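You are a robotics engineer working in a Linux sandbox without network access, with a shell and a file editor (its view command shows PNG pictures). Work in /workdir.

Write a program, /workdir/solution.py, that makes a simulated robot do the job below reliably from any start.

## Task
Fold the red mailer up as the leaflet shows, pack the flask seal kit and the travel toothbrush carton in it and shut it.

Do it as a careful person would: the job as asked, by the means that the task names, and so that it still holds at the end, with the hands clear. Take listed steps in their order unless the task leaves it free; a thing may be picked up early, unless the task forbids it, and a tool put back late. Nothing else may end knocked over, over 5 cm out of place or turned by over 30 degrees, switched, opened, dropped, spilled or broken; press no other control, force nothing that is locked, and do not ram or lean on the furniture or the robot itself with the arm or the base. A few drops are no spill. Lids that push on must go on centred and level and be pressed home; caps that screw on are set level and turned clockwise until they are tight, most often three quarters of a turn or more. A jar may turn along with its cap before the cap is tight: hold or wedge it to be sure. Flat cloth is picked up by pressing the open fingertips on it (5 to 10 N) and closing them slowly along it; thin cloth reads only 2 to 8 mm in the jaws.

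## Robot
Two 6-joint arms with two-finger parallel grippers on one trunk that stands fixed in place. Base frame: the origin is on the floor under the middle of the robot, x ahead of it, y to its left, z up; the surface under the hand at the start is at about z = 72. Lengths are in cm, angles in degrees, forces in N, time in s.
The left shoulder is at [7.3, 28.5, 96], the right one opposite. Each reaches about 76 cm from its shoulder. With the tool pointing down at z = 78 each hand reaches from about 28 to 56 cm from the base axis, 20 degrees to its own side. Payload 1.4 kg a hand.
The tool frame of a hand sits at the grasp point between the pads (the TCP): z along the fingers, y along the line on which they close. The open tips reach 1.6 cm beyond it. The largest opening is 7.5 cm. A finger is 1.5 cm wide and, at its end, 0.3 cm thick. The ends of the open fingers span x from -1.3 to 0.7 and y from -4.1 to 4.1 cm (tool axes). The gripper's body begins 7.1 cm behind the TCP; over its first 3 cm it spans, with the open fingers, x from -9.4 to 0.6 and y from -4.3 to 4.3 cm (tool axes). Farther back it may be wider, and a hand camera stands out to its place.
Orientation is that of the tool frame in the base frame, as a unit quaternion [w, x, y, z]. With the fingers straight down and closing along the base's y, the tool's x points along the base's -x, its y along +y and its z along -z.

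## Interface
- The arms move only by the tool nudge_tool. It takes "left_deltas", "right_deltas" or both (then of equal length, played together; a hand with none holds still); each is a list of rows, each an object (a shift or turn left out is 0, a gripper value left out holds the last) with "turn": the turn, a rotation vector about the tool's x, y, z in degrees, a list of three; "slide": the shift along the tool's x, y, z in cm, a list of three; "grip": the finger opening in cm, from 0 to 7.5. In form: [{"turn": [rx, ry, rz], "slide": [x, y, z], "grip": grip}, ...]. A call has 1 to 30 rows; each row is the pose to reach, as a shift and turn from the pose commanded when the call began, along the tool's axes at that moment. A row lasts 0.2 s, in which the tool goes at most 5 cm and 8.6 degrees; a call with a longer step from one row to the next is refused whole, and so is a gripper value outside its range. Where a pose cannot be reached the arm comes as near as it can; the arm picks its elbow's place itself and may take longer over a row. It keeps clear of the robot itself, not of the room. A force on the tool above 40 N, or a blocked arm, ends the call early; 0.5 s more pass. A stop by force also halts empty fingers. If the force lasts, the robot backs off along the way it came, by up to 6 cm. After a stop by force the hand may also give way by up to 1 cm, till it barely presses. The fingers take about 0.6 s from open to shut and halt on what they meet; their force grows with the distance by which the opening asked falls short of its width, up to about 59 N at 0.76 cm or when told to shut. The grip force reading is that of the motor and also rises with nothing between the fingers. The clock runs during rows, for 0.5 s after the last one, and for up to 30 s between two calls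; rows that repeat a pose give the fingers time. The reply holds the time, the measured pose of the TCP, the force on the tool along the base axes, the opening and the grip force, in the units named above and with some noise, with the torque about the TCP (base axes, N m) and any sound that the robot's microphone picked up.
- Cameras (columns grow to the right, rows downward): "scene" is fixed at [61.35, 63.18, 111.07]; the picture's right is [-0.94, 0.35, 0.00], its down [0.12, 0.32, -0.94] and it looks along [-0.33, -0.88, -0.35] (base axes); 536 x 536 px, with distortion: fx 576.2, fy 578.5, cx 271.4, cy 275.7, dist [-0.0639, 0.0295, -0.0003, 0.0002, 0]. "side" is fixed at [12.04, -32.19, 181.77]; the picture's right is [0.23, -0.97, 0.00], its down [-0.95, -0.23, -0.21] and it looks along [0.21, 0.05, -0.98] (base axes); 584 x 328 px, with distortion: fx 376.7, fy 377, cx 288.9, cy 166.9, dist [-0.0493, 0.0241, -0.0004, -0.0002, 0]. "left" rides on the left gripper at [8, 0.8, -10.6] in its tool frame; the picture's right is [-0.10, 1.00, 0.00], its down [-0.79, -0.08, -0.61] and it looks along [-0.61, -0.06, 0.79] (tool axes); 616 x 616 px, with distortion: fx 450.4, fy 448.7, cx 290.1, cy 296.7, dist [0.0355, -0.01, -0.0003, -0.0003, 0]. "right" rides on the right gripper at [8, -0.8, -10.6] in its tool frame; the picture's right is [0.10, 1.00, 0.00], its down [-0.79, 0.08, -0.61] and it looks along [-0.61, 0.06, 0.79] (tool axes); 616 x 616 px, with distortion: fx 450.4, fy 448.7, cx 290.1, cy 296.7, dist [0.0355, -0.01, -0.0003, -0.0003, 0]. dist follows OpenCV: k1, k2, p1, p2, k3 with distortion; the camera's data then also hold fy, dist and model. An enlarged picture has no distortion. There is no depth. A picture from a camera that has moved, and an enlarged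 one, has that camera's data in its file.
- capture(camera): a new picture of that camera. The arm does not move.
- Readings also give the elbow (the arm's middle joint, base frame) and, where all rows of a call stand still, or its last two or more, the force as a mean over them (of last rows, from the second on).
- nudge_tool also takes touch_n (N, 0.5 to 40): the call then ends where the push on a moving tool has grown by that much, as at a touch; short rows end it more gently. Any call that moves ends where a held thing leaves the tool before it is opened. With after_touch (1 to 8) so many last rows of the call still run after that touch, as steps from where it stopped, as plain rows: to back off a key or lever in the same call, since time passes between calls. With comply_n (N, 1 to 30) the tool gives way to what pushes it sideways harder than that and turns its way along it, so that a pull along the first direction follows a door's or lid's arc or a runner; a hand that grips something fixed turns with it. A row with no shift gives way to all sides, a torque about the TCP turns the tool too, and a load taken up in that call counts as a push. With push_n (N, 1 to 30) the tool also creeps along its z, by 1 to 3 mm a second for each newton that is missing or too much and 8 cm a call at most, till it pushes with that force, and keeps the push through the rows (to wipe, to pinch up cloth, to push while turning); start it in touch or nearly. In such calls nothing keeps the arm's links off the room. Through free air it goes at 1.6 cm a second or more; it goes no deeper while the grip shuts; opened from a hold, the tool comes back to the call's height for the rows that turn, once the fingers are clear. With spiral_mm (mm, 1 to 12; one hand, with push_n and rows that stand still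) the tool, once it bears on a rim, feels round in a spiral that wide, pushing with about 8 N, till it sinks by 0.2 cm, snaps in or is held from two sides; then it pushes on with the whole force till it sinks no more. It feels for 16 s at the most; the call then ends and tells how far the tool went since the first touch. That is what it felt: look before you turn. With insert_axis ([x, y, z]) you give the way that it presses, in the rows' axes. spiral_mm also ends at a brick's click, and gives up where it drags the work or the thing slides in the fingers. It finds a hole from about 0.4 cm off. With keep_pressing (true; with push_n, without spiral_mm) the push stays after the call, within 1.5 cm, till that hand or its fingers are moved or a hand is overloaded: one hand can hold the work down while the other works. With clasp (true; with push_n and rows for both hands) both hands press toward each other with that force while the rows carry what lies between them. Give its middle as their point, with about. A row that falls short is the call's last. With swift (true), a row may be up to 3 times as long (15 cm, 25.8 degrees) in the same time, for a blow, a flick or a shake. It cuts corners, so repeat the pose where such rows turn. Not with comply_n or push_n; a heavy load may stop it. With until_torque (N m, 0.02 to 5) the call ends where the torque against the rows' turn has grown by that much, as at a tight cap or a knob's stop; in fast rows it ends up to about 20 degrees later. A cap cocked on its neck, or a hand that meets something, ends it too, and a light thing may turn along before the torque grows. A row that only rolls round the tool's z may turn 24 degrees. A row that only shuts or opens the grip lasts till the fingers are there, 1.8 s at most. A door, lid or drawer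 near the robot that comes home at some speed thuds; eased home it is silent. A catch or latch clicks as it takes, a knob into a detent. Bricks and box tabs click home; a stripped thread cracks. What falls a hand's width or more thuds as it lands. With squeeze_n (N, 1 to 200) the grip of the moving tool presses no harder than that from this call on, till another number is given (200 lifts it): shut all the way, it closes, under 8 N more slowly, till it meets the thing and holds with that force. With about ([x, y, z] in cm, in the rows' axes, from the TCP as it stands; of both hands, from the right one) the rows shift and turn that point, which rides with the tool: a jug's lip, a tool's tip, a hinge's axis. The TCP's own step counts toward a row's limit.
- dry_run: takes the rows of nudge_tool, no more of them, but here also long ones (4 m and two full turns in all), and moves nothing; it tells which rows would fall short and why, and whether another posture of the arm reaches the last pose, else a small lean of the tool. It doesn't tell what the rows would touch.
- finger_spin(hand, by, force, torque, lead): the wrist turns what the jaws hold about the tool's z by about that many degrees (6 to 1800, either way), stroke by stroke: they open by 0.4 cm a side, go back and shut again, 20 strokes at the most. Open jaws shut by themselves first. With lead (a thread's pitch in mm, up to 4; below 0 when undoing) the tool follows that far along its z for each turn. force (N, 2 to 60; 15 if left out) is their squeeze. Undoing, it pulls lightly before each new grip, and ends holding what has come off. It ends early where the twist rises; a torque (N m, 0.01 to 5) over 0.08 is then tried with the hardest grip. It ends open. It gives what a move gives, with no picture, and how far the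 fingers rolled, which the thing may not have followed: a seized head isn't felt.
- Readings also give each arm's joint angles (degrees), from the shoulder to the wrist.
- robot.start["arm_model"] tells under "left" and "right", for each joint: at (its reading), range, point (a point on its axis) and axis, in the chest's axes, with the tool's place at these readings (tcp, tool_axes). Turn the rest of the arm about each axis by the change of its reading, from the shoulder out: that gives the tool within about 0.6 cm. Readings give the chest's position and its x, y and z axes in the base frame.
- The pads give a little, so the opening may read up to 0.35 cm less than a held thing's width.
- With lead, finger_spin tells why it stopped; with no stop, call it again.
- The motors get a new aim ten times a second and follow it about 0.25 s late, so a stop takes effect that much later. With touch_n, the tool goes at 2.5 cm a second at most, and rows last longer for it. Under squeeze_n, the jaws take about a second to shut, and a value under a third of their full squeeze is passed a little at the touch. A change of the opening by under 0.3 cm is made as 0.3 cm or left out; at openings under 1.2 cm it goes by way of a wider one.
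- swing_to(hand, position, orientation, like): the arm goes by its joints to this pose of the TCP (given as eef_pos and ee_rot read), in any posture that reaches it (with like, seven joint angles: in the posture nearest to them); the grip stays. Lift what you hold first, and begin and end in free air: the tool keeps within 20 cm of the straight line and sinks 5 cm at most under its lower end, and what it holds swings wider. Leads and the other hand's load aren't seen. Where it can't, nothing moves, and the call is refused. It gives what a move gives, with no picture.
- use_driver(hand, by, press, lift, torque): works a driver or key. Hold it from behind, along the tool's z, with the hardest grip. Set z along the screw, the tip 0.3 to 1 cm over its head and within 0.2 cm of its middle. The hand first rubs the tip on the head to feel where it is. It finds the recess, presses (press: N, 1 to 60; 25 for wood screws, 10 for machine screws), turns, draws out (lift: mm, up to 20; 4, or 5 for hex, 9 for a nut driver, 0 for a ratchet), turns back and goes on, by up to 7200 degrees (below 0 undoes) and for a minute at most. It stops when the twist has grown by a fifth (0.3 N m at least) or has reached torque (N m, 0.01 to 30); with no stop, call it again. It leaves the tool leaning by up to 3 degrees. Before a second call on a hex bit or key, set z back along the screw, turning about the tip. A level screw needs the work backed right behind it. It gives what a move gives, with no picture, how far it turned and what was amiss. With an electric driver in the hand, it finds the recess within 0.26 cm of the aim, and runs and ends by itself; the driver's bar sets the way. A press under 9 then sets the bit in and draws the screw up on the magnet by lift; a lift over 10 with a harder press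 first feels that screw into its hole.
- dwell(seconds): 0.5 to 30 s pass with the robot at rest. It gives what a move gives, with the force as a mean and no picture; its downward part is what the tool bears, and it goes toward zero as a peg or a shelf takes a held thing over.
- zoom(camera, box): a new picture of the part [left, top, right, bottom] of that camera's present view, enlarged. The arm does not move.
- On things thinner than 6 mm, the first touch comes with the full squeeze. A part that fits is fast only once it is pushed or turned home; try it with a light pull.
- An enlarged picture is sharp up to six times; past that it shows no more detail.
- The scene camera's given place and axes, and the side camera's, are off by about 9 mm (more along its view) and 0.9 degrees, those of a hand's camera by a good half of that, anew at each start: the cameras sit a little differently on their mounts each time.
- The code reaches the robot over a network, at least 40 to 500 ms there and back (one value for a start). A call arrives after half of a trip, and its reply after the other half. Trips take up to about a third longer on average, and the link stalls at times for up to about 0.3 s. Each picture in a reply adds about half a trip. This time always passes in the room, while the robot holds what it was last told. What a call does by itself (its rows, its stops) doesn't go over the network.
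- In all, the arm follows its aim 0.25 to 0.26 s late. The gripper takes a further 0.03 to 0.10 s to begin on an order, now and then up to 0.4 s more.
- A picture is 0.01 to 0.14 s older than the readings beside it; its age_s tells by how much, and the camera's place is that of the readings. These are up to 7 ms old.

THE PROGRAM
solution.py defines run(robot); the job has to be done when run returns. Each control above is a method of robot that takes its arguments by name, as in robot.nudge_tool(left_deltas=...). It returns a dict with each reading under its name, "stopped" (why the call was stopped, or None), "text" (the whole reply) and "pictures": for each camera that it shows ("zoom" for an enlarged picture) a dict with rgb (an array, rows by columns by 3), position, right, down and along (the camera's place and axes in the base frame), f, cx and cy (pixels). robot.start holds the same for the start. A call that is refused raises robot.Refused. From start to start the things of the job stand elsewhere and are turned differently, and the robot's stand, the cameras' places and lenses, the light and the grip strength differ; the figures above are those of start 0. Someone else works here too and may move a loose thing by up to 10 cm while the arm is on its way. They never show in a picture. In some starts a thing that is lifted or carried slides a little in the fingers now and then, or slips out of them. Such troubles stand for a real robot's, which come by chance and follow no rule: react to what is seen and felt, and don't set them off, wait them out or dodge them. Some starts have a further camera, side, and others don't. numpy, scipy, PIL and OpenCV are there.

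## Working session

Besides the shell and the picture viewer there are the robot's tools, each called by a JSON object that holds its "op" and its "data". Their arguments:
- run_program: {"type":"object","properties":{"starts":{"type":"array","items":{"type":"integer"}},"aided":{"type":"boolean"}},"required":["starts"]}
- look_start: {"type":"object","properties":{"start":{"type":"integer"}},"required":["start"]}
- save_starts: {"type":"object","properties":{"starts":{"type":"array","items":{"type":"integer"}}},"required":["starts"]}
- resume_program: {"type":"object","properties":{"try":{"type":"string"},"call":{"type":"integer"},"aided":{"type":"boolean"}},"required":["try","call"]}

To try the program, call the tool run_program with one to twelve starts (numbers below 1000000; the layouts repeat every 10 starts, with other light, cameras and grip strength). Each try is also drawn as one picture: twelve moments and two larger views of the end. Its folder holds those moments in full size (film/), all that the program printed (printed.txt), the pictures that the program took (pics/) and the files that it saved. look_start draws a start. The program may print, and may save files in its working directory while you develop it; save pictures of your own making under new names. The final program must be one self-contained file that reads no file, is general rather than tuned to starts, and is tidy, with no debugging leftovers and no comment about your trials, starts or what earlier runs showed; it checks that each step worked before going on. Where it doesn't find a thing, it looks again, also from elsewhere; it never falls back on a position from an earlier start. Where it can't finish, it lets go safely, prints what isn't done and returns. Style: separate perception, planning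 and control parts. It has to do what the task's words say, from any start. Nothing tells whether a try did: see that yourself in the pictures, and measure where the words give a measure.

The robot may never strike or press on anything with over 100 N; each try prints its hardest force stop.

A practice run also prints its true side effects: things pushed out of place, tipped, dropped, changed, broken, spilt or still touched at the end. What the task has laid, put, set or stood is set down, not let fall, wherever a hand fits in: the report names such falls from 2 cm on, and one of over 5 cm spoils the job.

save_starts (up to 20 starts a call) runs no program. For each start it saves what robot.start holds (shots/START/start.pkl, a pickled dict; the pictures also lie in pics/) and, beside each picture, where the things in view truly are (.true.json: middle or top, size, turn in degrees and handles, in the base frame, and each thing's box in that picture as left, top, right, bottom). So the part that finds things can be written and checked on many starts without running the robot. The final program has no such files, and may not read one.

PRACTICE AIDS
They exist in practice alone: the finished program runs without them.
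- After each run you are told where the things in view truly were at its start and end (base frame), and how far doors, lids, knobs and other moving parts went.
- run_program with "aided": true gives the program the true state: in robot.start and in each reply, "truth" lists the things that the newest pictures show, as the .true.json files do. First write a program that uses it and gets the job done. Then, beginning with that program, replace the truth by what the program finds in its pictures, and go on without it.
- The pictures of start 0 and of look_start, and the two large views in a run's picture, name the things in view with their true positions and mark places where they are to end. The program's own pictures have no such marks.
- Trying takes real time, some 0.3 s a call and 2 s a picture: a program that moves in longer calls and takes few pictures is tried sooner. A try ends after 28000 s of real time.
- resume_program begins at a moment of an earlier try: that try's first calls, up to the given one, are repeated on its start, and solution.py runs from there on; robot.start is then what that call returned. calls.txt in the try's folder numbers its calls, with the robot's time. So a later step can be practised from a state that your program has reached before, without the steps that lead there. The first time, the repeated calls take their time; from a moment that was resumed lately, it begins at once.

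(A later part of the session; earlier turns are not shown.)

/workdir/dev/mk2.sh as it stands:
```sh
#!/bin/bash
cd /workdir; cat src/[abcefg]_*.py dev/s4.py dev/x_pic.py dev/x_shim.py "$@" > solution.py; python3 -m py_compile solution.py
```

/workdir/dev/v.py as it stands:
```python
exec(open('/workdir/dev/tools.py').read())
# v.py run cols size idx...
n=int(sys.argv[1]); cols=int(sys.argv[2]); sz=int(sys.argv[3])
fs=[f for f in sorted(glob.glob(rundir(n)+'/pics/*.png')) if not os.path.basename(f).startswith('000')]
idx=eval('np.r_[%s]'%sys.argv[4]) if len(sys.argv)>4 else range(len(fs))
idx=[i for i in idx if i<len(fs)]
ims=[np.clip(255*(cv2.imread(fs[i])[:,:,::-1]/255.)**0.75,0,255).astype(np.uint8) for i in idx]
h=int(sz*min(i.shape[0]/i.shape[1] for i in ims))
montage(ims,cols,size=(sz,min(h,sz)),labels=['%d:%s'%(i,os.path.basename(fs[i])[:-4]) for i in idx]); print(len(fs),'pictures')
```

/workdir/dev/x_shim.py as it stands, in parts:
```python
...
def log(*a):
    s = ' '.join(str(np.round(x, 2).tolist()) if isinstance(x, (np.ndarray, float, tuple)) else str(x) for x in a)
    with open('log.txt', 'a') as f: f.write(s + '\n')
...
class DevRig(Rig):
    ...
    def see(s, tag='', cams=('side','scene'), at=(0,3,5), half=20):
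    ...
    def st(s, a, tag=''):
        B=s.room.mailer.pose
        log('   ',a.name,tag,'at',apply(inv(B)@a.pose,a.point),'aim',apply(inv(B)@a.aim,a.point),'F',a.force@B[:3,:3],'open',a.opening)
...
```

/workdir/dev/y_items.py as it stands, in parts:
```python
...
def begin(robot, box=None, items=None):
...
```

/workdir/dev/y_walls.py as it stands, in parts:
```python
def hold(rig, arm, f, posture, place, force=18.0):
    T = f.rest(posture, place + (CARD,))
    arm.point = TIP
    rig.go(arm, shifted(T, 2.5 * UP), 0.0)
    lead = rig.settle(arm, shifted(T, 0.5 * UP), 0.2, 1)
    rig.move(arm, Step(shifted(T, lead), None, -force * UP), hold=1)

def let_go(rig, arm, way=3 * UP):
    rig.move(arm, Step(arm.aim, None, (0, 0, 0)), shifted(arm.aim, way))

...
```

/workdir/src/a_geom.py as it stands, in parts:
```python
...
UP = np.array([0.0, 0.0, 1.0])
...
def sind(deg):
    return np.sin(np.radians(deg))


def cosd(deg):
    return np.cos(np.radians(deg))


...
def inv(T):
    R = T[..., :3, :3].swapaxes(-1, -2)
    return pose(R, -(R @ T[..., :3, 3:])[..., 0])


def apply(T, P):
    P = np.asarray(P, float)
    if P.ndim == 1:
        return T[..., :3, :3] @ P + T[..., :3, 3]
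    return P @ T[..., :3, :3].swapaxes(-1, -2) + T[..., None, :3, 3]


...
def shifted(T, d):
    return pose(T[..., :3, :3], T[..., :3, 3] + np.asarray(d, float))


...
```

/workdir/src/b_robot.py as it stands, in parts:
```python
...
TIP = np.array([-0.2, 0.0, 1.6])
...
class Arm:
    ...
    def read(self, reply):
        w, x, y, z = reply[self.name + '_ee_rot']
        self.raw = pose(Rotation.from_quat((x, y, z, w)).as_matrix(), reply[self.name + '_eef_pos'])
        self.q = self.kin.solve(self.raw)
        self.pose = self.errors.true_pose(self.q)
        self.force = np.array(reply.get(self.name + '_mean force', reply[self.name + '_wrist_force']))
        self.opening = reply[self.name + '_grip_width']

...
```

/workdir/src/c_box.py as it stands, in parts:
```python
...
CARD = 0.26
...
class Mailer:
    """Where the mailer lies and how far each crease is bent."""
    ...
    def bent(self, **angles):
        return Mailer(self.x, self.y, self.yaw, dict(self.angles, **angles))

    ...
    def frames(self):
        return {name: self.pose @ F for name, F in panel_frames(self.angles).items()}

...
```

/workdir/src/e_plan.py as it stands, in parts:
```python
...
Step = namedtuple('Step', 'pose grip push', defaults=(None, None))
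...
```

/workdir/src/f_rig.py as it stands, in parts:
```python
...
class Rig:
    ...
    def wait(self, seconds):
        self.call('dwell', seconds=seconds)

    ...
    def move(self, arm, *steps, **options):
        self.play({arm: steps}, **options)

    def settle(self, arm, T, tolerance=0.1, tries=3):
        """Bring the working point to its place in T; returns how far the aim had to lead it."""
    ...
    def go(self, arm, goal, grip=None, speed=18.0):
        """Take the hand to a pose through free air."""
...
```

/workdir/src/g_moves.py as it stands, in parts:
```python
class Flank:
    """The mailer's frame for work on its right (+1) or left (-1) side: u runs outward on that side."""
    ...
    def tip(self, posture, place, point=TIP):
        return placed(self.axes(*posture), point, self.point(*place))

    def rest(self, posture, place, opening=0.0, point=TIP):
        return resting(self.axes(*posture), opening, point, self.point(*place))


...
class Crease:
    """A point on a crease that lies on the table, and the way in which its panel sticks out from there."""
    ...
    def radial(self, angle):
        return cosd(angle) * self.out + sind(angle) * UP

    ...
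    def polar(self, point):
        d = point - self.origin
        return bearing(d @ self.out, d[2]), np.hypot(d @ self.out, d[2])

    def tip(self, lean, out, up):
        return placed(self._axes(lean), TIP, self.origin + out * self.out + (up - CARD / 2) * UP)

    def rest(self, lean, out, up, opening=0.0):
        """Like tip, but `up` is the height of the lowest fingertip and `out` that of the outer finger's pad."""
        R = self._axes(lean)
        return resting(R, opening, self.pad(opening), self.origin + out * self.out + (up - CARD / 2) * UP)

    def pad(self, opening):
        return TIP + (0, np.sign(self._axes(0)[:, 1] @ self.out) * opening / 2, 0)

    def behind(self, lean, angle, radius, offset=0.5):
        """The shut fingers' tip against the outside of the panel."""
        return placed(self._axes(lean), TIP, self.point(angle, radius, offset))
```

```bash
cd /workdir; for n in 16 17 18 19 20 21 22 23 24 25 26 27; do echo "== $n"; dev/lg $n 2>/dev/null | cut -c1-170 | head -24; done | head -150
```

```text
== 16
tipside [20.33, 2.3, 5.78]
above [23.37, 2.49, 0.58] [0.2, 0.04, 0.4] [0.0, -0.0, -0.0] ([45.6, 6.1, 72.1], -102.0, 0)
down [23.44, 2.25, 0.09] [1.49, -1.68, 3.67] [0.0, -0.0, -0.0] ([45.6, 6.1, 72.1], -102.0, 0)
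pushed [22.71, 2.29, 0.18] [6.07, -1.74, 1.76] [0.0, -0.0, -0.0] ([45.6, 6.1, 72.1], -102.0, 0)
at 3 [22.71, 2.35, 0.57] [3.2, 1.73, -1.1] [1.5, 0.0, -0.0] ([45.6, 6.1, 72.1], -102.0, 0)
at 6 [22.68, 2.33, 1.29] [2.95, 0.55, -1.1] [2.8, 1.9, 1.7] ([45.6, 6.1, 72.1], -102.0, 0)
at 10 [22.63, 2.34, 2.1] [2.69, -0.13, -0.7] [5.1, 3.3, 3.0] ([45.6, 6.1, 72.1], -102.0, 0)
at 20 [21.49, 2.5, 4.4] [1.23, -1.88, -0.2] [0.1, 0.0, 0.3] ([45.6, 6.1, 72.1], -102.0, 0)
at 30 [20.55, 2.62, 6.34] [1.39, -0.72, -1.2] [0.1, 0.0, 0.3] ([45.6, 6.1, 72.1], -102.0, 0)
at 45 [18.46, 2.41, 9.05] [-0.4, -0.5, -0.4] [0.1, 0.0, 0.3] ([45.6, 6.1, 72.1], -102.0, 0)
at 60 [15.83, 2.49, 11.44] [2.37, -2.86, -0.8] [0.1, 0.0, 0.3] ([45.6, 6.1, 72.1], -102.0, 0)
== 17
pushed [22.7, 2.34, 0.2] [5.59, -1.42, 2.15] [0.0, -0.0, -0.0] ([45.6, 6.1, 72.1], -102.0, 0)
at 22.7 1.3 [22.72, 2.37, 0.96] [1.42, 2.87, -1.3] [2.2, 1.0, 0.8] ([45.6, 6.1, 72.1], -102.0, 0)
at 22 2.8 [22.47, 2.33, 2.58] [4.43, -1.07, 1.0] [4.6, 6.2, 5.8] ([45.6, 6.1, 72.1], -102.0, 0)
at 20.8 4.5 [21.61, 2.35, 4.28] [3.36, 5.65, -2.5] [3.4, 15.8, 15.2] ([45.6, 6.1, 72.1], -102.0, 0)
at 19 6.3 [17.79, 2.43, 6.63] [0.88, 1.12, 0.2] [-0.0, 7.9, 6.2] ([45.6, 6.1, 72.1], -102.0, 0)
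at 17 7.7 [15.48, 2.36, 8.16] [0.61, -0.89, -1.1] [-0.0, 7.9, 6.2] ([45.6, 6.1, 72.1], -102.0, 0)
at 15 8.6 [13.35, 2.47, 9.15] [-0.19, 1.8, 0.0] [-0.0, 7.9, 6.2] ([45.6, 6.1, 72.1], -102.0, 0)
free [16.89, 2.32, 13.69] [0.31, -0.03, -1.7] [-0.0, 7.9, 6.2] ([45.6, 6.1, 72.1], -102.0, 0)
later [16.88, 2.34, 13.72] [-0.31, 0.0, -0.8] [-0.0, 7.9, 6.2] ([45.6, 6.1, 72.1], -102.0, 0)
== 18
down [24.02, 0.08, 0.8] [0.56, -0.87, 1.27] [0.0, 7.9, 6.2] ([45.6, 6.1, 72.1], -102.0, 0)
under [22.34, -0.07, 0.72] [4.65, -4.08, 4.15] [-0.0, 8.2, 6.6] ([45.6, 6.2, 72.1], -102.0, 0)
15 [20.58, 0.13, 2.88] [1.41, 0.76, 2.03] [5.1, 17.3, 14.0] ([45.6, 6.2, 72.1], -102.0, 0)
35 [19.02, 0.02, 5.94] [0.84, 2.63, -3.23] [19.0, 20.0, 15.4] ([45.6, 6.2, 72.1], -102.0, 0)
45 [17.89, -0.2, 7.14] [1.1, 1.65, -3.46] [28.1, 20.0, 15.4] ([45.6, 6.2, 72.1], -102.0, 0)
free [20.26, -0.11, 2.91] [-0.77, -2.52, 2.35] [11.7, 11.8, 9.7] ([45.6, 6.2, 72.1], -102.0, 0)
== 19
start [26.11, -0.09, 3.76] [0.85, -3.4, 1.8] [10.3, 10.9, 9.0] ([45.6, 6.2, 72.1], -102.0, 0)
65 [12.82, 0.1, 6.28] [4.9, -1.86, 6.43] [63.7, 13.2, 9.2] ([45.6, 6.2, 72.1], -102.0, 0)
free [19.11, 0.02, 5.8] [0.23, -0.95, 1.64] [29.1, 11.0, 9.1] ([45.6, 6.2, 72.1], -102.0, 0)
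80 [10.68, -0.04, 6.9] [2.8, -1.44, 4.16] [83.0, 12.6, 9.2] ([45.6, 6.2, 72.1], -102.0, 0)
free [17.41, 0.14, 7.55] [-1.95, 3.32, -2.41] [40.1, 11.0, 9.0] ([45.6, 6.2, 72.1], -102.0, 0)
95 [9.37, 0.11, 6.33] [2.44, -2.41, 2.64] [95.1, 11.2, 9.0] ([45.6, 6.2, 72.1], -102.0, 0)
free [15.89, 0.21, 7.22] [-1.69, 3.09, -2.34] [47.2, 10.9, 8.9] ([45.6, 6.2, 72.1], -102.0, 0)
110 [8.0, 0.05, 6.08] [2.42, -1.94, 3.19] [108.1, 11.0, 8.9] ([45.7, 6.2, 72.1], -102.0, 0)
free [12.43, 0.09, 5.07] [-1.36, 2.91, -2.57] [65.6, 11.0, 8.9] ([45.7, 6.2, 72.1], -102.0, 0)
125 [7.09, -0.06, 4.83] [2.98, -1.77, 2.35] [121.3, 11.0, 8.9] ([45.7, 6.2, 72.1], -102.0, 0)
free [10.87, -0.01, 5.21] [-0.98, 1.56, -1.69] [81.9, 11.0, 8.9] ([45.7, 6.2, 72.1], -102.0, 0)
140 [5.92, -0.07, 4.05] [3.23, -2.6, 2.19] [135.9, 11.0, 8.9] ([45.7, 6.2, 72.1], -102.0, 0)
free [9.45, 0.0, 5.36] [-1.8, 2.1, -1.62] [97.6, 11.0, 8.9] ([45.7, 6.2, 72.1], -102.0, 0)
== 20
free [21.92, 0.2, 5.01] [-0.83, 3.07, -2.65] [72.7, 11.0, 8.9] ([45.7, 6.2, 72.1], -102.0, 0)
20s [21.92, 0.17, 5.04] [-0.37, 1.33, -1.16] [72.7, 11.0, 8.9] ([45.7, 6.2, 72.1], -102.0, 0)
at 140 [5.73, -0.13, 4.34] [3.68, -3.09, 1.87] [135.5, 11.0, 8.9] ([45.7, 6.2, 72.1], -102.0, 0)
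held [5.7, -0.12, 4.31] [1.98, -1.41, 1.24] [136.0, 11.0, 8.9] ([45.7, 6.2, 72.1], -102.0, 0)
free [22.08, 0.13, 5.1] [-0.32, 1.47, -2.41] [80.6, 10.9, 8.9] ([45.7, 6.2, 72.1], -102.0, 0)
at 140 [5.74, -0.07, 4.37] [4.49, -4.37, 2.24] [135.3, 10.9, 8.9] ([45.7, 6.2, 72.1], -102.0, 0)
free [21.82, 0.23, 4.83] [-0.63, 2.1, -1.29] [80.6, 10.9, 8.8] ([45.7, 6.2, 72.1], -102.0, 0)
at 160 [5.25, -0.09, 3.77] [9.34, -5.76, 8.27] [141.5, 10.9, 8.8] ([45.7, 6.2, 72.1], -102.0, 0)
free [21.83, 0.12, 4.9] [-0.86, 2.14, -1.95] [82.2, 10.8, 8.8] ([45.7, 6.2, 72.1], -102.0, 0)
at 170 [5.56, -0.11, 3.39] [9.58, -4.44, 11.44] [141.7, 10.8, 8.8] ([45.7, 6.3, 72.1], -102.0, 0)
free [21.87, 0.07, 4.86] [-0.63, 2.59, -2.73] [83.1, 10.7, 8.8] ([45.7, 6.3, 72.1], -102.0, 0)
== 21
at 150 [5.43, -0.19, 4.01] [6.38, -4.97, 4.18] [140.5, 10.7, 8.7] ([45.7, 6.3, 72.1], -102.0, 0)
held [5.44, -0.18, 4.03] [4.51, -2.93, 3.63] [140.4, 10.7, 8.7] ([45.7, 6.3, 72.1], -102.0, 0)
free [22.13, -0.08, 5.09] [-0.94, 3.26, -2.67] [83.1, 10.7, 8.7] ([45.7, 6.3, 72.1], -102.0, 0)
at 150 [5.47, -0.17, 4.06] [5.66, -4.92, 3.46] [139.9, 10.7, 8.7] ([45.7, 6.3, 72.1], -102.0, 0)
held [5.43, -0.16, 4.05] [3.82, -2.22, 3.23] [140.0, 10.7, 8.7] ([45.7, 6.3, 72.1], -102.0, 0)
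free [21.95, -0.1, 4.98] [-0.72, 2.33, -1.4] [83.1, 10.6, 8.7] ([45.7, 6.3, 72.1], -102.0, 0)
== 22
inside [4.88, -0.06, 12.03] [-2.25, 1.71, 1.17] [83.1, 10.6, 8.7] ([45.7, 6.3, 72.1], -102.0, 0)
back 70 [13.86, -0.09, 11.08] [-3.89, 3.03, -0.46] [60.8, 8.9, 7.4] ([45.7, 6.3, 72.1], -102.0, 0)
free [6.04, -0.14, 11.62] [5.5, -4.11, -0.4] [65.0, 8.9, 7.4] ([45.7, 6.3, 72.1], -102.0, 0)
back 50 [17.25, -0.05, 9.23] [-3.17, 3.19, -0.85] [42.7, 7.8, 6.6] ([45.7, 6.3, 72.1], -102.0, 0)
free [6.16, -0.0, 11.62] [5.23, -3.82, -0.24] [63.8, 7.8, 6.6] ([45.7, 6.3, 72.1], -102.0, 0)
back 30 [19.64, 0.21, 6.51] [0.66, -1.88, 1.91] [25.2, 7.2, 6.1] ([45.7, 6.3, 72.1], -102.0, 0)
free [6.02, -0.15, 11.45] [4.47, -3.04, -0.61] [47.9, 7.2, 6.1] ([45.7, 6.3, 72.1], -102.0, 0)
back 10 [20.97, 0.15, 2.82] [-1.17, 0.18, 1.84] [5.5, 7.2, 6.1] ([45.7, 6.3, 72.1], -102.0, 0)
free [6.08, -0.16, 11.64] [4.63, -3.08, -0.58] [26.6, 7.2, 6.1] ([45.7, 6.3, 72.1], -102.0, 0)
== 23
F 3 speed 8 z (0.25, 0.1, -1) grip 7.5 hand [-4.64, 0.35, 0.06] -0.73 blank [-1.8, 0.1] 0.0 force [-1.3, -3.6, 3.9]
F 6 speed 8 z (0.25, 0.1, -1) grip 7.5 hand [-2.41, -1.89, 0.08] 0.29 blank [-1.6, -1.5] 0.0 force [3.0, 1.6, 7.1]
F 10 speed 8 z (0.25, 0.1, -1) grip 7.5 hand [1.11, -0.39, -0.07] 0.39 blank [0.8, -0.2] 0.0 force [-7.6, -0.8, 13.2]
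F 3 speed 8 z (0.25, 0.1, -1) grip 7.5 hand [0.26, -4.89, 0.11] 0.27 blank [0.0, -2.0] 1.0 force [1.7, 2.0, 1.7]
F 3 speed 8 z (0.25, 0.1, -1) grip 7.5 hand [3.28, 3.38, -0.03] 0.34 blank [1.8, 1.9] -2.0 force [-4.0, -4.1, 3.1]
F 3 speed 2 z (0.25, 0.1, -1) grip 7.5 hand [0.46, -4.82, 0.1] 0.3 blank [0.1, -3.4] 1.0 force [1.8, 2.2, 1.9]
F 3 speed 20 z (0.25, 0.1, -1) grip 7.5 hand [0.16, 5.43, 0.03] -0.16 blank [0.0, 2.1] -1.0 force [-2.7, -5.6, 4.1]
F 3 speed 8 z (0.2, 0.5, -1) grip 7.5 hand [0.4, -4.7, 0.03] 1.02 blank [0.1, -2.1] 1.0 force [2.4, 3.0, 2.0]
F 3 speed 8 z (0.2, 0.5, -1) grip 7.5 hand [0.09, 5.2, 0.01] -0.74 blank [0.1, 2.3] -1.0 force [-0.9, -2.9, 4.4]
F 3 speed 8 z (0.5, 0, -1) grip 7.5 hand [-3.75, 0.27, 0.08] -0.44 blank [-2.1, -0.1] -2.0 force [4.9, 4.4, 3.1]
F 4 speed 8 z (0.25, 0.1, -1) grip 7.5 hand [1.11, -0.0, 0.02] -39.77 blank [-0.5, 0.1] -1.0 force [-2.0, -3.4, 3.1]
F 8 speed 8 z (0.25, 0.1, -1) grip 7.5 hand [-0.35, -0.34, -0.01] 38.91 blank [0.1, 0.0] 1.0 force [-0.5, -0.6, 6.9]
== 24
#!/bin/bash

    left down at [-16.08, -7.05, -0.0] aim [-16.05, -7.1, -0.02] F [0.17, 0.14, 2.6] open 0.0
    right down at [16.12, 6.97, 0.11] aim [16.05, 7.1, 0.01] F [-0.78, 0.75, 3.1] open 0.0
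    left end at [-14.8, -5.88, 0.14] aim [-14.85, -5.9, 0.01] F [1.58, -4.67, 1.99] open 0.0
    right end at [14.2, 6.6, 0.1] aim [14.85, 5.9, -0.02] F [-2.41, 2.52, 1.91] open 0.0
wanted 46.0 10.0 -135.0
#8 dragged box 46.3 9.9 -132 
    left down at [-15.97, -7.02, 0.05] aim [-16.05, -7.1, -0.0] F [-0.05, 0.36, 1.8] open 0.0
    right down at [16.11, 7.0, 0.04] aim [16.05, 7.1, -0.02] F [0.3, 0.27, 3.0] open 0.0
    left end at [-15.4, -4.0, 0.04] aim [-14.85, -5.9, -0.02] F [-2.05, 5.14, 1.0] open 0.0
    right end at [15.16, 2.83, 0.08] aim [14.85, 5.9, 0.03] F [3.16, -5.54, 3.75] open 0.0
wanted 44.0 5.0 -90.0
#14 dragged box 43.5 5.4 -98 
== 25
    left down at [-16.08, -7.01, -0.02] aim [-16.05, -7.1, -0.02] F [0.41, -1.86, 1.8] open 0.0
    right down at [16.03, 6.91, 0.14] aim [16.05, 7.1, 0.01] F [-0.34, 0.13, 2.0] open 0.0
    left end at [-14.81, -4.36, 0.56] aim [-14.85, -5.9, 0.01] F [0.76, -1.65, 1.52] open 0.0
    right end at [13.88, 5.18, 0.13] aim [14.85, 5.9, -0.02] F [-1.36, 2.06, 0.77] open 0.0
    left end at [-14.58, -5.19, 0.4] aim [-14.89, -7.44, 0.01] F [0.66, 1.03, 0.63] open 0.0
    right end at [14.12, 5.41, 0.13] aim [15.82, 6.62, -0.02] F [-5.31, -0.25, 0.61] open 0.0
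wanted 46.0 10.0 -135.0
#9 dragged box 46.0 11.2 -133 front_earL=1
    left down at [-15.97, -6.89, 0.04] aim [-16.05, -7.1, -0.0] F [-0.81, 1.02, 2.4] open 0.0
    right down at [16.18, 7.0, 0.07] aim [16.05, 7.1, -0.02] F [4.06, -1.13, 2.8] open 0.0
    left end at [-14.56, -5.52, 0.01] aim [-14.85, -5.9, -0.02] F [-0.38, 4.84, -0.1] open 0.0
    right end at [14.13, 6.7, 0.35] aim [14.85, 5.9, 0.03] F [3.68, -5.76, 1.49] open 0.0
    left end at [-14.57, -5.67, 0.02] aim [-15.14, -6.28, -0.02] F [-0.28, 4.34, 0.43] open 0.0
    right end at [14.23, 6.64, 0.26] aim [15.57, 5.1, 0.03] F [-2.7, 6.87, -0.85] open 0.0
wanted 43.0 5.0 -88.0
#16 dragged box 43.4 5.3 -87 
    left pushed at [-13.78, 7.94, 0.05] aim [-14.25, 8.0, 0.02] F [-5.77, -2.58, 1.75] open 3.54
    left 12 at [-13.84, 7.94, 0.51] aim [-14.15, 8.0, 1.01] F [-3.25, -2.73, -0.1] open 3.52
#28 pry 12 box 43.4 5.3 -87 back_earL=6
    left 25 at [-12.36, 8.07, 2.18] aim [-13.8, 8.0, 2.04] F [-1.1, 3.86, -1.2] open 3.5
#30 pry 25 box 43.4 5.3 -87 
    left 38 at [-11.45, 7.82, 3.0] aim [-13.24, 8.0, 2.97] F [-1.46, -1.03, -0.2] open 3.5
#32 pry 38 box 43.4 5.3 -87 
#35 pried box 43.4 5.3 -87 
== 26
12 4 -90 2.5 [[0.2, 0.08], [0.17, 0.41], 3.7, [0.17, 0.46], [0.18, 0.43], 4.0]
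12 4 -90 5 [[0.25, 0.08], [0.25, 0.46], 5.2, [0.25, 0.45], [0.26, 0.48], 5.6]
12 4 -90 9 [[0.35, 0.08], [0.38, 0.51], 5.7, [0.38, 0.53], [0.41, 0.52], 5.2]
4 7.4 -90 2.5 [[0.24, 0.03], [0.21, 0.41], 5.7, [0.21, 0.34], [0.21, 0.35], 4.8]
4 7.4 -90 5 [[0.27, 0.03], [0.31, 0.47], 6.3, [0.29, 0.42], [0.29, 0.4], 5.7]
4 7.4 -90 9 [[0.41, 0.04], [0.4, 0.46], 6.1, [0.4, 0.39], [0.42, 0.48], 6.3]
28 4 -90 2.5 [[0.19, 0.25], [0.48, 0.7], 0.4, [0.6, 0.62], [0.73, 0.73], 0.4]
28 4 -90 5 [[0.25, 0.22], [1.64, 0.95], 0.8, [2.07, 0.93], [1.92, 0.96], 0.8]
28 4 -90 9 [[0.35, 0.25], [0.4, 0.68], 5.1, [0.41, 0.67], [0.41, 0.66], 4.8]
0 0 -90 2.5 [[0.25, 0.0], [0.35, 0.45], 1.4, [0.78, 0.43], [0.9, 0.48], 1.0]
0 0 -90 5 [[0.32, 0.02], [0.34, 0.44], 5.8, [0.34, 0.49], [0.34, 0.45], 6.3]
0 0 -90 9 [[0.4, 0.03], [0.46, 0.46], 5.9, [0.47, 0.48], [0.43, 0.59], 7.2]
20 0 -90 2.5 [[0.3, 0.16], [0.64, 0.79], 1.2, [0.86, 0.74], [0.85, 0.8], 1.2]
20 0 -90 5 [[0.38, 0.23], [0.4, 0.68], 6.4, [0.41, 0.66], [0.41, 0.72], 6.9]
20 0 -90 9 [[0.45, 0.28], [0.53, 0.86], 7.3, [0.46, 0.68], [0.51, 0.75], 5.5]
40 0 -90 2.5 [[-0.19, 0.41], [0.54, 1.0], 0.8, [0.71, 1.1], [0.75, 1.02], 0.8]
40 0 -90 5 [[0.34, 0.42], [1.41, 1.33], 0.5, [1.45, 1.23], [1.45, 1.25], 0.5]
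40 0 -90 9 [[0.42, 0.47], [3.06, 1.85], 0.4, [3.25, 1.88], [3.22, 1.91], 0.4]
-15 0 -90 2.5 [[0.11, -0.04], [0.29, 0.31], 0.6, [0.78, 0.38], [0.81, 0.33], 0.0]
-15 0 -90 5 [[0.26, -0.05], [0.28, 0.38], 5.1, [0.29, 0.48], [0.29, 0.46], 5.8]
-15 0 -90 9 [[0.34, -0.04], [0.35, 0.45], 6.4, [0.37, 0.45], [0.42, 0.56], 7.7]
0 0 0 2.5 [[-0.17, -0.03], [0.61, 0.49], 0.3, [0.8, 0.46], [0.82, 0.45], 0.0]
0 0 0 5 [[0.45, -0.02], [1.54, 0.38], 0.1, [1.67, 0.36], [1.79, 0.41], 0.0]
0 0 0 9 [[0.54, 0.02], [2.95, 0.41], -0.0, [3.44, 0.51], [3.52, 0.51], 0.0]
```

```bash
cd /workdir; cat > dev/e14.py <<'EOF'

def run(robot):
    rig = begin(robot, Mailer(43.3, 8.7, 180), dict(kit=(56.2, 40.2, -168), carton=(42, -41.6, 180)))
    L, R = rig.left, rig.right
    try:
        f = Flank(rig.room.mailer, 1)
        hold(rig, L, f, (0, -55, 0), (0, 0), 16)
        c = Crease(f, (0, 8.2), (0, 1), 0); arm = R; lever = 19; opening = 4.5; lean = 7; F = 7
        arm.point = c.pad(opening)
        def at(a, r): return c.rest(lean, r * cosd(a), r * sind(a), opening)
        rig.go(arm, shifted(at(0, lever + 1), 2.5 * UP), opening)
        lead = rig.settle(arm, shifted(at(0, lever + 0.8), 0.6 * UP), 0.2, 1)
        rig.move(arm, Step(shifted(at(0, lever + 0.7), lead), None, -2 * UP), Step(at(0, lever), None, -F * c.out - 2 * UP), hold=2, speed=4); rig.st(R)
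        def arc(a): return Step(at(a, lever - 1.5 * (a / 40) ** 2), None, -F * c.radial(a) + 0.5 * c.radial(a + 90))
        for a in range(0, 40, 8):
            rig.move(arm, arc(a + 2), arc(a + 4), arc(a + 6), arc(a + 8), speed=3.5); rig.st(R, a + 8); rig.see('', ('side',), (0, 10, 3))
        rig.move(arm, Step(at(40, lever + 1.5), None, (0, 0, 0)), speed=5)
        box = rig.see('pried', ('side',), (0, 10, 3)); f = Flank(box, 1)
        log('edge', apply(inv(box.pose) @ box.frames()['flap'], (0, 27.2, 0)))
        R.point = TIP; c = Crease(f, (0, 5.15), (0, 1), 0)
        rig.go(R, c.rest(55, 24, 1.5), 0.0)
        lead = rig.settle(R, c.rest(55, 23, 0.5), 0.2, 1)
        rig.move(R, *[shifted(c.rest(55, v, w), lead) for v, w in ((21.5, .4), (18.5, .7))], speed=5, hold=1); rig.st(R); rig.see('under', ('side',))
        for lean, v, w in ((55, 16, 4), (55, 12, 7), (55, 7, 7.5), (50, 3.5, 6.2), (45, 1.5, 5.2)):
            rig.move(R, c.tip(lean, v, w), speed=8, hold=2); rig.st(R); rig.see('up', ('side',))
        for a in (95, 110, 125, 140, 150):
            rig.move(R, c.behind(43, a - 7, 5.3), c.behind(43, a, 5.3), speed=6, hold=2); rig.st(R, a); rig.see('up', ('side', 'scene'))
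        rig.wait(15)
        rig.move(R, *[c.behind(43, a, 5.3) for a in range(140, 60, -10)], speed=8)
        rig.move(R, shifted(R.aim, 4 * c.out + UP)); rig.see('free'); let_go(rig, L); rig.see('done')
    except Trouble as e:
        log('TROUBLE', e); rig.see('end')
EOF
dev/mk2.sh dev/y_items.py dev/y_drag.py dev/y_walls.py dev/e14.py && python3 dev/mock2.py 4 300
```

```text
43.3 8.7 -180 
    right 140 at [-0.04, 1.27, 3.7] aim [0.0, 1.41, 3.92] F [-0.1, -0.1, -0.6] open 0.0
#49 up box 43.3 8.7 -180 
    right 150 at [-0.03, 0.67, 2.99] aim [0.0, 0.81, 3.21] F [-0.1, -0.1, -0.6] open 0.0
#52 up box 43.3 8.7 -180 
#57 free box 43.3 8.7 -180 
#60 done box 43.3 8.7 -180 

ok 60 calls 85 s robot 1 s cpu
```

{"op": "resume_program", "data": {"try": "029_start4", "call": 36, "aided": true}}

```text
start 4: the program ran to its end; ended at 143 s after 59 calls; force stops 0; side effects: none; picture: runs/034_start4/film.png
truly, at the start (base frame, cm): red mailer middle [45.6, 6.1, 72.1], turned -102.0 degrees; flask seal kit middle [56.2, 40.2, 72.9], turned -168.0 degrees; red mailer inside top [46.0, 6.0, 72.3], turned -102.0 degrees; travel toothbrush carton middle [52.6, -21.5, 72.9], turned -156.0 degrees; red mailer right inner wall middle [41.3, -13.3, 72.1], turned to -0.0 degrees (shut 90.0, open 0.0); red mailer right wall top middle [42.0, -10.0, 72.1], turned to -0.0 degrees (shut 90.0, open 0.0); red mailer left inner wall middle [49.9, 25.5, 72.1], turned to -0.0 degrees (shut 90.0, open 0.0)
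truly, at the end (base frame, cm): red mailer middle [43.3, 8.7, 72.1], turned 180.0 degrees; flask seal kit middle [56.2, 40.2, 72.9], turned -168.0 degrees; red mailer inside top [43.3, 8.3, 72.3], turned 180.0 degrees; travel toothbrush carton middle [42.0, -41.6, 72.9], turned -180.0 degrees; red mailer lid middle [43.3, -2.2, 78.4], turned to 83.1 degrees (shut 90.0, open 0.0); red mailer back wall middle [43.3, 0.5, 72.8], turned to 11.5 degrees (shut 90.0, open 0.0); red mailer tuck flap middle [43.3, -1.6, 86.1], turned to -1.1 degrees (shut 90.0, open 0.0); red mailer front wall middle [43.3, 17.0, 72.2], turned to 0.0 degrees (shut 90.0, open 0.0); red mailer right lid wing middle [32.3, -2.2, 78.4], turned to -1.3 degrees (shut 90.0, open 0.0); red mailer left lid wing middle [54.3, -2.3, 78.4], turned to -1.4 degrees (shut 90.0, open 0.0); red mailer right outer wall middle [30.3, 8.8, 72.2], turned to 0.0 degrees (shut 90.0, open 0.0); red mailer right back ear middle [31.5, 0.7, 72.7], turned to 0.0 degrees (shut 90.0, open 0.0); red mailer right front ear middle [31.6, 16.9, 72.2], turned to 0.0 degrees (shut 90.0, open 0.0); red mailer left back ear middle [55.0, 0.6, 72.7], turned to 0.0 degrees (shut 90.0, open 0.0); red mailer left outer wall middle [56.3, 8.7, 72.2], turned to 0.0 degrees (shut 90.0, open 0.0); red mailer left front ear middle [55.1, 16.9, 72.2], turned to 0.0 degrees (shut 90.0, open 0.0)
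truly, parts that move: red mailer right inner wall turns from 90 (shut) to 0 (open) degrees: -0 at the start, -0 to -0 on the way, -0 at the end; red mailer right wall top turns from 90 (shut) to 0 (open) degrees: -0 at the start, -0 to -0 on the way, 0 at the end; red mailer left inner wall turns from 90 (shut) to 0 (open) degrees: -0 at the start, -0 to -0 on the way, -0 at the end; red mailer front wall turns from 90 (shut) to 0 (open) degrees: -0 at the start, -0 to -0 on the way, 0 at the end; red mailer right lid wing turns from 90 (shut) to 0 (open) degrees: 0 at the start, -4.4 to 0 on the way, -1.3 at the end; red mailer tuck flap turns from 90 (shut) to 0 (open) degrees: 0 at the start, -5.7 to 7.3 on the way, -1.1 at the end; red mailer right front ear turns from 90 (shut) to 0 (open) degrees: 0 at the start, 0 to 0 on the way, 0 at the end; red mailer left front ear turns from 90 (shut) to 0 (open) degrees: 0 at the start, 0 to 0 on the way, 0 at the end
```

```bash
cd /workdir; dev/lg;python3 dev/v.py 34 5 360
```

```text
   item kit [56.2, 40.2, 72.9] -168.0 0 [7.5, 5.2, 1.8]
   item carton [42.0, -41.6, 72.9] -180.0 0 [12.5, 3.2, 1.8]
    right  at [-0.08, 26.75, 0.15] aim [0.0, 27.2, -0.0] F [1.3, 7.21, 2.59] open 4.56
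    right 8 at [-0.13, 26.63, 2.64] aim [0.0, 26.96, 2.64] F [-0.0, 5.6, -1.6] open 4.58
#11  box 43.3 8.7 180 back=4 lid=4
    right 16 at [-0.12, 26.16, 5.03] aim [0.0, 26.23, 5.17] F [2.4, 8.4, -1.7] open 4.58
#13  box 43.3 8.7 180 back=6 flap=3 lid=8
    right 24 at [-0.06, 25.4, 7.3] aim [0.0, 25.06, 7.51] F [-1.4, 6.8, 0.7] open 4.58
#15  box 43.3 8.7 180 back=9 flap=5 lid=12
    right 32 at [-0.05, 24.45, 9.24] aim [0.0, 23.5, 9.56] F [0.4, 7.4, 0.9] open 4.58
#17  box 43.3 8.7 180 back=11 flap=7 lid=17
    right 40 at [-0.02, 22.56, 11.18] aim [0.0, 21.61, 11.25] F [7.3, 9.3, 2.1] open 4.58
#19  box 43.3 8.7 180 back=4 flap=7 lid=36
#21 pried box 43.3 8.7 180 lid=9
edge [-0.0, 27.02, 2.54]
    right  at [-0.29, 24.0, 0.86] aim [-0.3, 23.77, 0.97] F [-2.9, 2.3, -0.4] open 0.0
#26 under box 43.3 8.7 180 lid=14
    right  at [-0.1, 21.49, 3.8] aim [0.0, 21.15, 4.0] F [-4.64, 2.84, -2.12] open 0.0
#28 up box 43.3 8.7 180 back=6 flap=2 lid=24
    right  at [0.03, 17.33, 6.55] aim [0.0, 17.15, 7.0] F [-3.05, 1.81, -2.27] open 0.0
#30 up box 43.3 8.7 180 back=13 flap=4 lid=33
    right  at [-0.26, 12.91, 7.25] aim [0.0, 12.15, 7.5] F [2.11, 3.73, 0.56] open 0.0
#32 up box 43.3 8.7 180 back=14 flap=-1 lid=60
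    right  at [-0.33, 9.68, 5.73] aim [0.0, 8.65, 6.2] F [3.7, 4.65, 2.21] open 0.0
#34 up box 43.3 8.7 180 back=8 flap=-1 lid=103
    right  at [-0.31, 7.73, 4.79] aim [0.0, 6.65, 5.2] F [5.17, 5.84, 1.62] open 0.0
#36 up box 43.3 8.7 180 back=8 flap=-1 lid=127
    right 95 at [-0.26, 6.08, 5.18] aim [0.0, 5.19, 5.45] F [2.63, 4.68, 2.15] open 0.0
#39 up box 43.3 8.7 180 back=8 lid=135
    right 110 at [-0.36, 4.71, 5.44] aim [0.0, 3.81, 5.28] F [2.35, 5.33, 2.95] open 0.0
#42 up box 43.3 8.7 180 back=14 lid=137 wingL=-4 wingR=-1
    right 125 at [-0.45, 3.26, 5.48] aim [0.0, 2.52, 4.76] F [4.04, 6.41, 5.09] open 0.0
#45 up box 43.3 8.7 180 back=23 lid=138 wingL=-6 wingR=-2
    right 140 at [-0.58, 1.73, 5.27] aim [0.0, 1.41, 3.92] F [4.01, 5.92, 5.89] open 0.0
#48 up box 43.3 8.7 180 back=31 flap=-2 lid=138 wingL=-7 wingR=-3
    right 150 at [-0.69, 1.17, 5.14] aim [0.0, 0.81, 3.21] F [4.42, 7.04, 7.63] open 0.0
#51 up box 43.3 8.7 180 back=32 flap=-6 lid=139 wingL=-8 wingR=-4
#56 free box 43.3 8.7 180 back=12 flap=-1 lid=83 wingL=-1 wingR=-1
#59 done box 43.3 8.7 180 back=12 flap=-1 lid=83 wingL=-1 wingR=-1
26 pictures
```

```bash
cd /workdir; python3 - <<'EOF'
s=open('dev/e14.py').read()
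s=s.replace("""        for a in range(0, 40, 8):
            rig.move(arm, arc(a + 2), arc(a + 4), arc(a + 6), arc(a + 8), speed=3.5); rig.st(R, a + 8); rig.see('', ('side',), (0, 10, 3))""","""        rig.move(arm, *map(arc, range(2, 41, 2)), speed=3.5, hold=1); rig.st(R)""")
a=s.index("        for lean, v, w in"); b=s.index("        rig.wait(15)")
s=s[:a]+"""        for lean, v, w in ((58, 12, 1.5), (58, 8, 1.0), (58, 6, 0.7)):
            rig.move(R, c.tip(lean, v, w), speed=6, hold=2); rig.st(R); rig.see('in', ('side',))
        for a in (25, 45, 65, 85, 105, 125, 140, 150):
            lean = np.interp(a, (45, 105), (58, 43))
            rig.move(R, c.behind(lean, a - 10, 5.4), c.behind(lean, a, 5.4), speed=6, hold=2); rig.st(R, a); rig.st(L); rig.see('up', ('side', 'scene') if a > 100 else ('side',))
"""+s[b:]
open('dev/e14.py','w').write(s)
EOF
dev/mk2.sh dev/y_items.py dev/y_drag.py dev/y_walls.py dev/e14.py && python3 dev/mock2.py 4
```

```text
ok 52 calls 82 s robot 1 s cpu
```

{"op": "resume_program", "data": {"try": "029_start4", "call": 36, "aided": true}}

```text
start 4: the program ran to its end; ended at 141 s after 50 calls; force stops 0; side effects: spares mailer flap is still touched; picture: runs/035_start4/film.png
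truly, at the start (base frame, cm): red mailer middle [45.6, 6.1, 72.1], turned -102.0 degrees; flask seal kit middle [56.2, 40.2, 72.9], turned -168.0 degrees; red mailer inside top [46.0, 6.0, 72.3], turned -102.0 degrees; travel toothbrush carton middle [52.6, -21.5, 72.9], turned -156.0 degrees; red mailer right inner wall middle [41.3, -13.3, 72.1], turned to -0.0 degrees (shut 90.0, open 0.0); red mailer right wall top middle [42.0, -10.0, 72.1], turned to -0.0 degrees (shut 90.0, open 0.0); red mailer left inner wall middle [49.9, 25.5, 72.1], turned to -0.0 degrees (shut 90.0, open 0.0)
truly, at the end (base frame, cm): red mailer middle [43.2, 14.9, 72.2], turned -176.0 degrees; flask seal kit middle [56.2, 40.2, 72.9], turned -168.0 degrees; red mailer inside top [43.2, 14.5, 72.3], turned -176.0 degrees; travel toothbrush carton middle [42.0, -41.6, 72.9], turned -180.0 degrees; red mailer tuck flap middle [44.4, -4.2, 82.5], turned to 0.3 degrees (shut 90.0, open 0.0); red mailer lid middle [44.1, 0.5, 76.3], turned to 50.8 degrees (shut 90.0, open 0.0); red mailer back wall middle [43.7, 6.6, 72.3], turned to 1.9 degrees (shut 90.0, open 0.0); red mailer right lid wing middle [33.1, -0.2, 76.3], turned to -0.0 degrees (shut 90.0, open 0.0); red mailer right back ear middle [32.0, 6.1, 72.3], turned to 0.3 degrees (shut 90.0, open 0.0); red mailer left lid wing middle [55.1, 1.2, 76.3], turned to 0.0 degrees (shut 90.0, open 0.0); red mailer left back ear middle [55.5, 7.5, 72.3], turned to 0.3 degrees (shut 90.0, open 0.0); red mailer front wall middle [42.7, 23.2, 72.1], turned to 0.0 degrees (shut 90.0, open 0.0); red mailer right outer wall middle [30.2, 14.1, 72.2], turned to 0.2 degrees (shut 90.0, open 0.0); red mailer left outer wall middle [56.2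, 15.8, 72.2], turned to 0.0 degrees (shut 90.0, open 0.0); red mailer right wall top middle [26.8, 13.9, 72.2], turned to 0.0 degrees (shut 90.0, open 0.0); red mailer right front ear middle [31.0, 22.4, 72.2], turned to 0.0 degrees (shut 90.0, open 0.0)
truly, parts that move: red mailer right inner wall turns from 90 (shut) to 0 (open) degrees: -0 at the start, -0 to -0 on the way, -0 at the end; red mailer right wall top turns from 90 (shut) to 0 (open) degrees: -0 at the start, -0 to -0 on the way, 0 at the end; red mailer left inner wall turns from 90 (shut) to 0 (open) degrees: -0 at the start, -0 to -0 on the way, -0 at the end; red mailer front wall turns from 90 (shut) to 0 (open) degrees: -0 at the start, -0 to -0 on the way, 0 at the end; red mailer right lid wing turns from 90 (shut) to 0 (open) degrees: 0 at the start, 0 to 0 on the way, -0 at the end; red mailer tuck flap turns from 90 (shut) to 0 (open) degrees: 0 at the start, -2.8 to 7.3 on the way, 0.3 at the end; red mailer right front ear turns from 90 (shut) to 0 (open) degrees: 0 at the start, 0 to 0 on the way, 0 at the end; red mailer left front ear turns from 90 (shut) to 0 (open) degrees: 0 at the start, 0 to 0 on the way, 0 at the end
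```

```bash
cd /workdir; dev/lg;python3 dev/v.py 35 5 360
```

```text
   item kit [56.2, 40.2, 72.9] -168.0 0 [7.5, 5.2, 1.8]
   item carton [42.0, -41.6, 72.9] -180.0 0 [12.5, 3.2, 1.8]
    right  at [-0.04, 26.75, 0.15] aim [0.0, 27.2, -0.0] F [2.66, 7.46, 3.06] open 4.56
    right  at [0.01, 22.66, 11.06] aim [0.0, 21.61, 11.25] F [0.9, 7.8, 3.2] open 4.58
#12 pried box 43.3 8.7 180 lid=9
edge [-0.0, 27.02, 2.54]
    right  at [0.01, 23.74, 0.84] aim [0.0, 23.65, 0.9] F [-2.7, 2.0, -2.6] open 0.0
#16 under box 43.3 8.7 180 lid=15
    right  at [-0.41, 18.65, 2.39] aim [0.0, 17.15, 1.5] F [-2.96, 11.01, 2.28] open 0.0
#18 in box 43.4 9.0 -179 flap=4 lid=32
    right  at [-1.1, 15.09, 2.68] aim [0.33, 13.45, 1.0] F [2.41, 11.87, 8.02] open 0.0
#20 in box 43.4 12.4 -177 flap=6 lid=32
    right  at [-0.73, 16.26, 2.4] aim [0.88, 14.82, 0.7] F [1.33, 11.18, 6.88] open 0.0
#22 in box 43.3 14.9 -176 flap=6 lid=31
    right 25 at [-0.38, 17.99, 3.52] aim [1.15, 16.42, 1.96] F [-2.74, 10.16, 2.46] open 0.0
    left  at [-0.07, 5.3, 0.1] aim [0.43, 6.18, 0.46] F [1.62, -4.28, 16.19] open 0.0
#24 up box 43.3 14.9 -176 flap=6 lid=37
    right 45 at [-0.37, 16.58, 5.09] aim [1.08, 15.48, 3.59] F [-5.9, 7.12, 1.41] open 0.0
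    left  at [-0.06, 5.3, 0.1] aim [0.43, 6.18, 0.46] F [1.75, -4.13, 15.97] open 0.0
#26 up box 43.3 14.9 -176 flap=4 lid=45
    right 65 at [-0.31, 15.45, 6.0] aim [0.98, 14.05, 4.81] F [0.62, 8.62, 4.61] open 0.0
    left  at [-0.07, 5.3, 0.1] aim [0.43, 6.18, 0.46] F [1.24, -4.45, 15.81] open 0.0
#28 up box 43.3 14.9 -176 flap=-3 lid=56
    right 85 at [0.46, 13.09, 5.21] aim [0.86, 12.29, 5.47] F [2.62, 4.63, 1.45] open 0.0
    left  at [-0.05, 5.3, 0.11] aim [0.43, 6.18, 0.46] F [1.49, -4.65, 16.14] open 0.0
#30 up box 43.3 14.9 -176 back=8 lid=62
    right 105 at [0.36, 12.29, 4.25] aim [0.73, 10.41, 5.48] F [4.56, 6.83, 1.52] open 0.0
    left  at [-0.05, 5.29, 0.11] aim [0.43, 6.18, 0.46] F [2.86, -4.18, 16.94] open 0.0
#33 up box 43.3 14.9 -176 back=10 lid=64
    right 125 at [-0.05, 11.68, 3.0] aim [0.6, 8.64, 4.84] F [1.94, 9.21, 1.31] open 0.0
    left  at [-0.07, 5.28, 0.11] aim [0.43, 6.18, 0.46] F [2.14, -4.17, 16.77] open 0.0
#36 up box 43.3 14.9 -176 back=11 lid=64
    right 140 at [-0.09, 11.56, 2.04] aim [0.53, 7.52, 3.98] F [7.43, 14.15, 3.97] open 0.0
    left  at [-0.07, 5.27, 0.11] aim [0.43, 6.18, 0.46] F [1.7, -3.9, 15.95] open 0.0
#39 up box 43.3 15.0 -176 back=6 lid=72
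    right 150 at [-0.22, 11.48, 0.87] aim [0.49, 7.01, 3.26] F [5.18, 14.19, 3.39] open 0.0
    left  at [-0.06, 5.37, 0.1] aim [0.44, 6.28, 0.46] F [2.43, -4.59, 16.64] open 0.0
#42 up box 43.3 15.0 -176 back=1 lid=77
#47 free box 43.3 15.0 -176 back=2 lid=51
#50 done box 43.2 14.9 -176 back=2 lid=51
21 pictures
```

```bash
cd /workdir; cat > dev/y_walls.py <<'EOF'

def hold(rig, arm, f, posture, place, force=20.0):
    T = f.rest(posture, place + (CARD,))
    arm.point = TIP
    rig.go(arm, shifted(T, -2.5 * T[:3, 2]), 0.0)
    lead = rig.settle(arm, shifted(T, 0.5 * UP), 0.2, 1)
    rig.move(arm, Step(shifted(T, lead), None, -force * UP), hold=1)

def let_go(rig, arm, way=2.5):
    rig.move(arm, Step(arm.aim, None, (0, 0, 0)), shifted(arm.aim, -way * arm.aim[:3, 2]))

def pry(rig, arm, c, lever, top, opening=4.5, lean=7, F=7.5, shrink=0.0):
    arm.point = c.pad(opening)
    def at(a, r): return c.rest(lean, r * cosd(a), r * sind(a), opening)
    rig.go(arm, shifted(at(0, lever + 1), 2.5 * UP), opening)
    lead = rig.settle(arm, shifted(at(0, lever + 0.8), 0.6 * UP), 0.2, 1)
    rig.move(arm, Step(shifted(at(0, lever + 0.7), lead), None, -2 * UP), Step(at(0, lever), None, -F * c.out - 2 * UP), hold=2, speed=4)
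    def arc(a): return Step(at(a, lever - shrink * (a / top) ** 2), None, -F * c.radial(a) + 1.0 * c.radial(a + 90))
    rig.move(arm, *map(arc, np.linspace(0, top, int(top * lever / 45) + 2)[1:]), speed=4.5, hold=1)
    got, radius = c.polar(apply(arm.pose, arm.point)); log('   pry', top, got, radius - lever, arm.force); rig.see('top', ('side',))
    rig.move(arm, Step(at(got, lever + 1.5), None, (0, 0, 0)), speed=5)

def sweep(rig, arm, c, a0, radius, leans, top=146, wait=15, k=0.0):
    def arc(a): return Step(c.behind(np.interp(a, (45, 110), leans), a, radius), None, k * (0.3 + 0.7 * a / 140) * c.radial(a + 90))
    for a1 in [a for a in (45, 70, 95, 120, 135) if a > a0] + [top]:
        rig.move(arm, *map(arc, np.linspace(a0, a1, 4)), speed=6, hold=2); log('   sweep', a1, c.polar(apply(arm.pose, TIP)), arm.force @ c.radial(a1 + 90)); rig.see('swept', ('side', 'scene') if a1 == top else ('side',)); a0 = a1
    rig.wait(wait)
    rig.move(arm, *[arc(a)._replace(push=(0, 0, 0)) for a in range(140, 69, -10)], speed=8)
    rig.move(arm, shifted(arm.aim, 3 * c.out + UP))

def front_wall(rig):
    L, R = rig.left, rig.right
    f = Flank(rig.room.mailer, 1)
    hold(rig, R, f, (10, 30, 0), (-2.0, 8.5))
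    pry(rig, L, Crease(f, (-2.0, 5.15), (0, -1), 0), 16.6, 38)
    box = rig.see('front pried', ('side',))
    L.point = TIP; c = Crease(f, (0, -5.15), (0, -1), 0)
    rig.room.mailer = box.bent(front=25, back=0)
    rig.go(L, c.rest(50, 8.5, 2), 0.0)
    lead = rig.settle(L, c.rest(50, 7.3, 0.5), 0.2, 1)
    rig.move(L, *[shifted(c.rest(50, v, w), lead) for v, w in ((6.3, .3), (4.5, .3))], speed=5, hold=1); rig.st(L); rig.see('under', ('side', 'scene'))
    let_go(rig, R); f = Flank(rig.see('let go', ('side',)), 1); c = Crease(f, (0, -5.15), (0, -1), 0)
    hold(rig, R, f, (10, 35, 0), (0, 1.0)); rig.see('held', ('side',))
    sweep(rig, L, c, 15, 5.2, (50, 45), k=6)
    let_go(rig, R); rig.see('front done')

def back_wall(rig):
    L, R = rig.left, rig.right
    f = Flank(rig.room.mailer, 1)
    R.point = TIP; c = Crease(f, (0, 5.15), (0, 1), 0)
    rig.go(R, c.rest(55, 24.5, 1.5), 0.0)
    rig.room.mailer = rig.room.mailer.bent(front=55)
    hold(rig, L, f, (0, -38, 0), (0, 0.7)); rig.see('held', ('side',))
    lead = rig.settle(R, c.rest(55, 23, 0.5), 0.2, 1)
    rig.move(R, *[shifted(c.rest(55, v, w), lead) for v, w in ((21.5, .4), (18.5, .7))], speed=5, hold=1); rig.st(R); rig.see('under', ('side',))
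    for lean, v, w in ((55, 16, 4), (55, 12, 7), (55, 9.3, 7), (55, 7, 4.9), (55, 4.8, 4.1)):
        rig.move(R, c.tip(lean, v, w), speed=8, hold=2); rig.st(R); rig.see('up', ('side',))
    sweep(rig, R, c, 46, 5.4, (55, 43), k=6)
    rig.see('free'); let_go(rig, L, 7); rig.see('back done')
EOF
cat > dev/e11.py <<'EOF'

def run(robot):
    rig = begin(robot, Mailer(43.3, 8.7, 180), dict(kit=(56.2, 40.2, -168), carton=(42, -41.6, 180)))
    try: front_wall(rig); back_wall(rig)
    except Trouble as e:
        log('TROUBLE', e); rig.see('end')
EOF
dev/mk2.sh dev/y_items.py dev/y_drag.py dev/y_walls.py dev/e11.py && python3 dev/mock2.py 4 300
```

```text
p 95 [103.77, 6.3] 0.15
#71 swept box 43.3 8.7 -180 
   sweep 120 [127.53, 5.62] 0.39
#73 swept box 43.3 8.7 -180 
   sweep 135 [145.14, 4.93] 0.49
#75 swept box 43.3 8.7 -180 
   sweep 146 [161.95, 4.44] 0.55
#78 swept box 43.3 8.7 -180 
#83 free box 43.3 8.7 -180 
#86 back done box 43.3 8.7 -180 

ok 86 calls 143 s robot 1 s cpu
```

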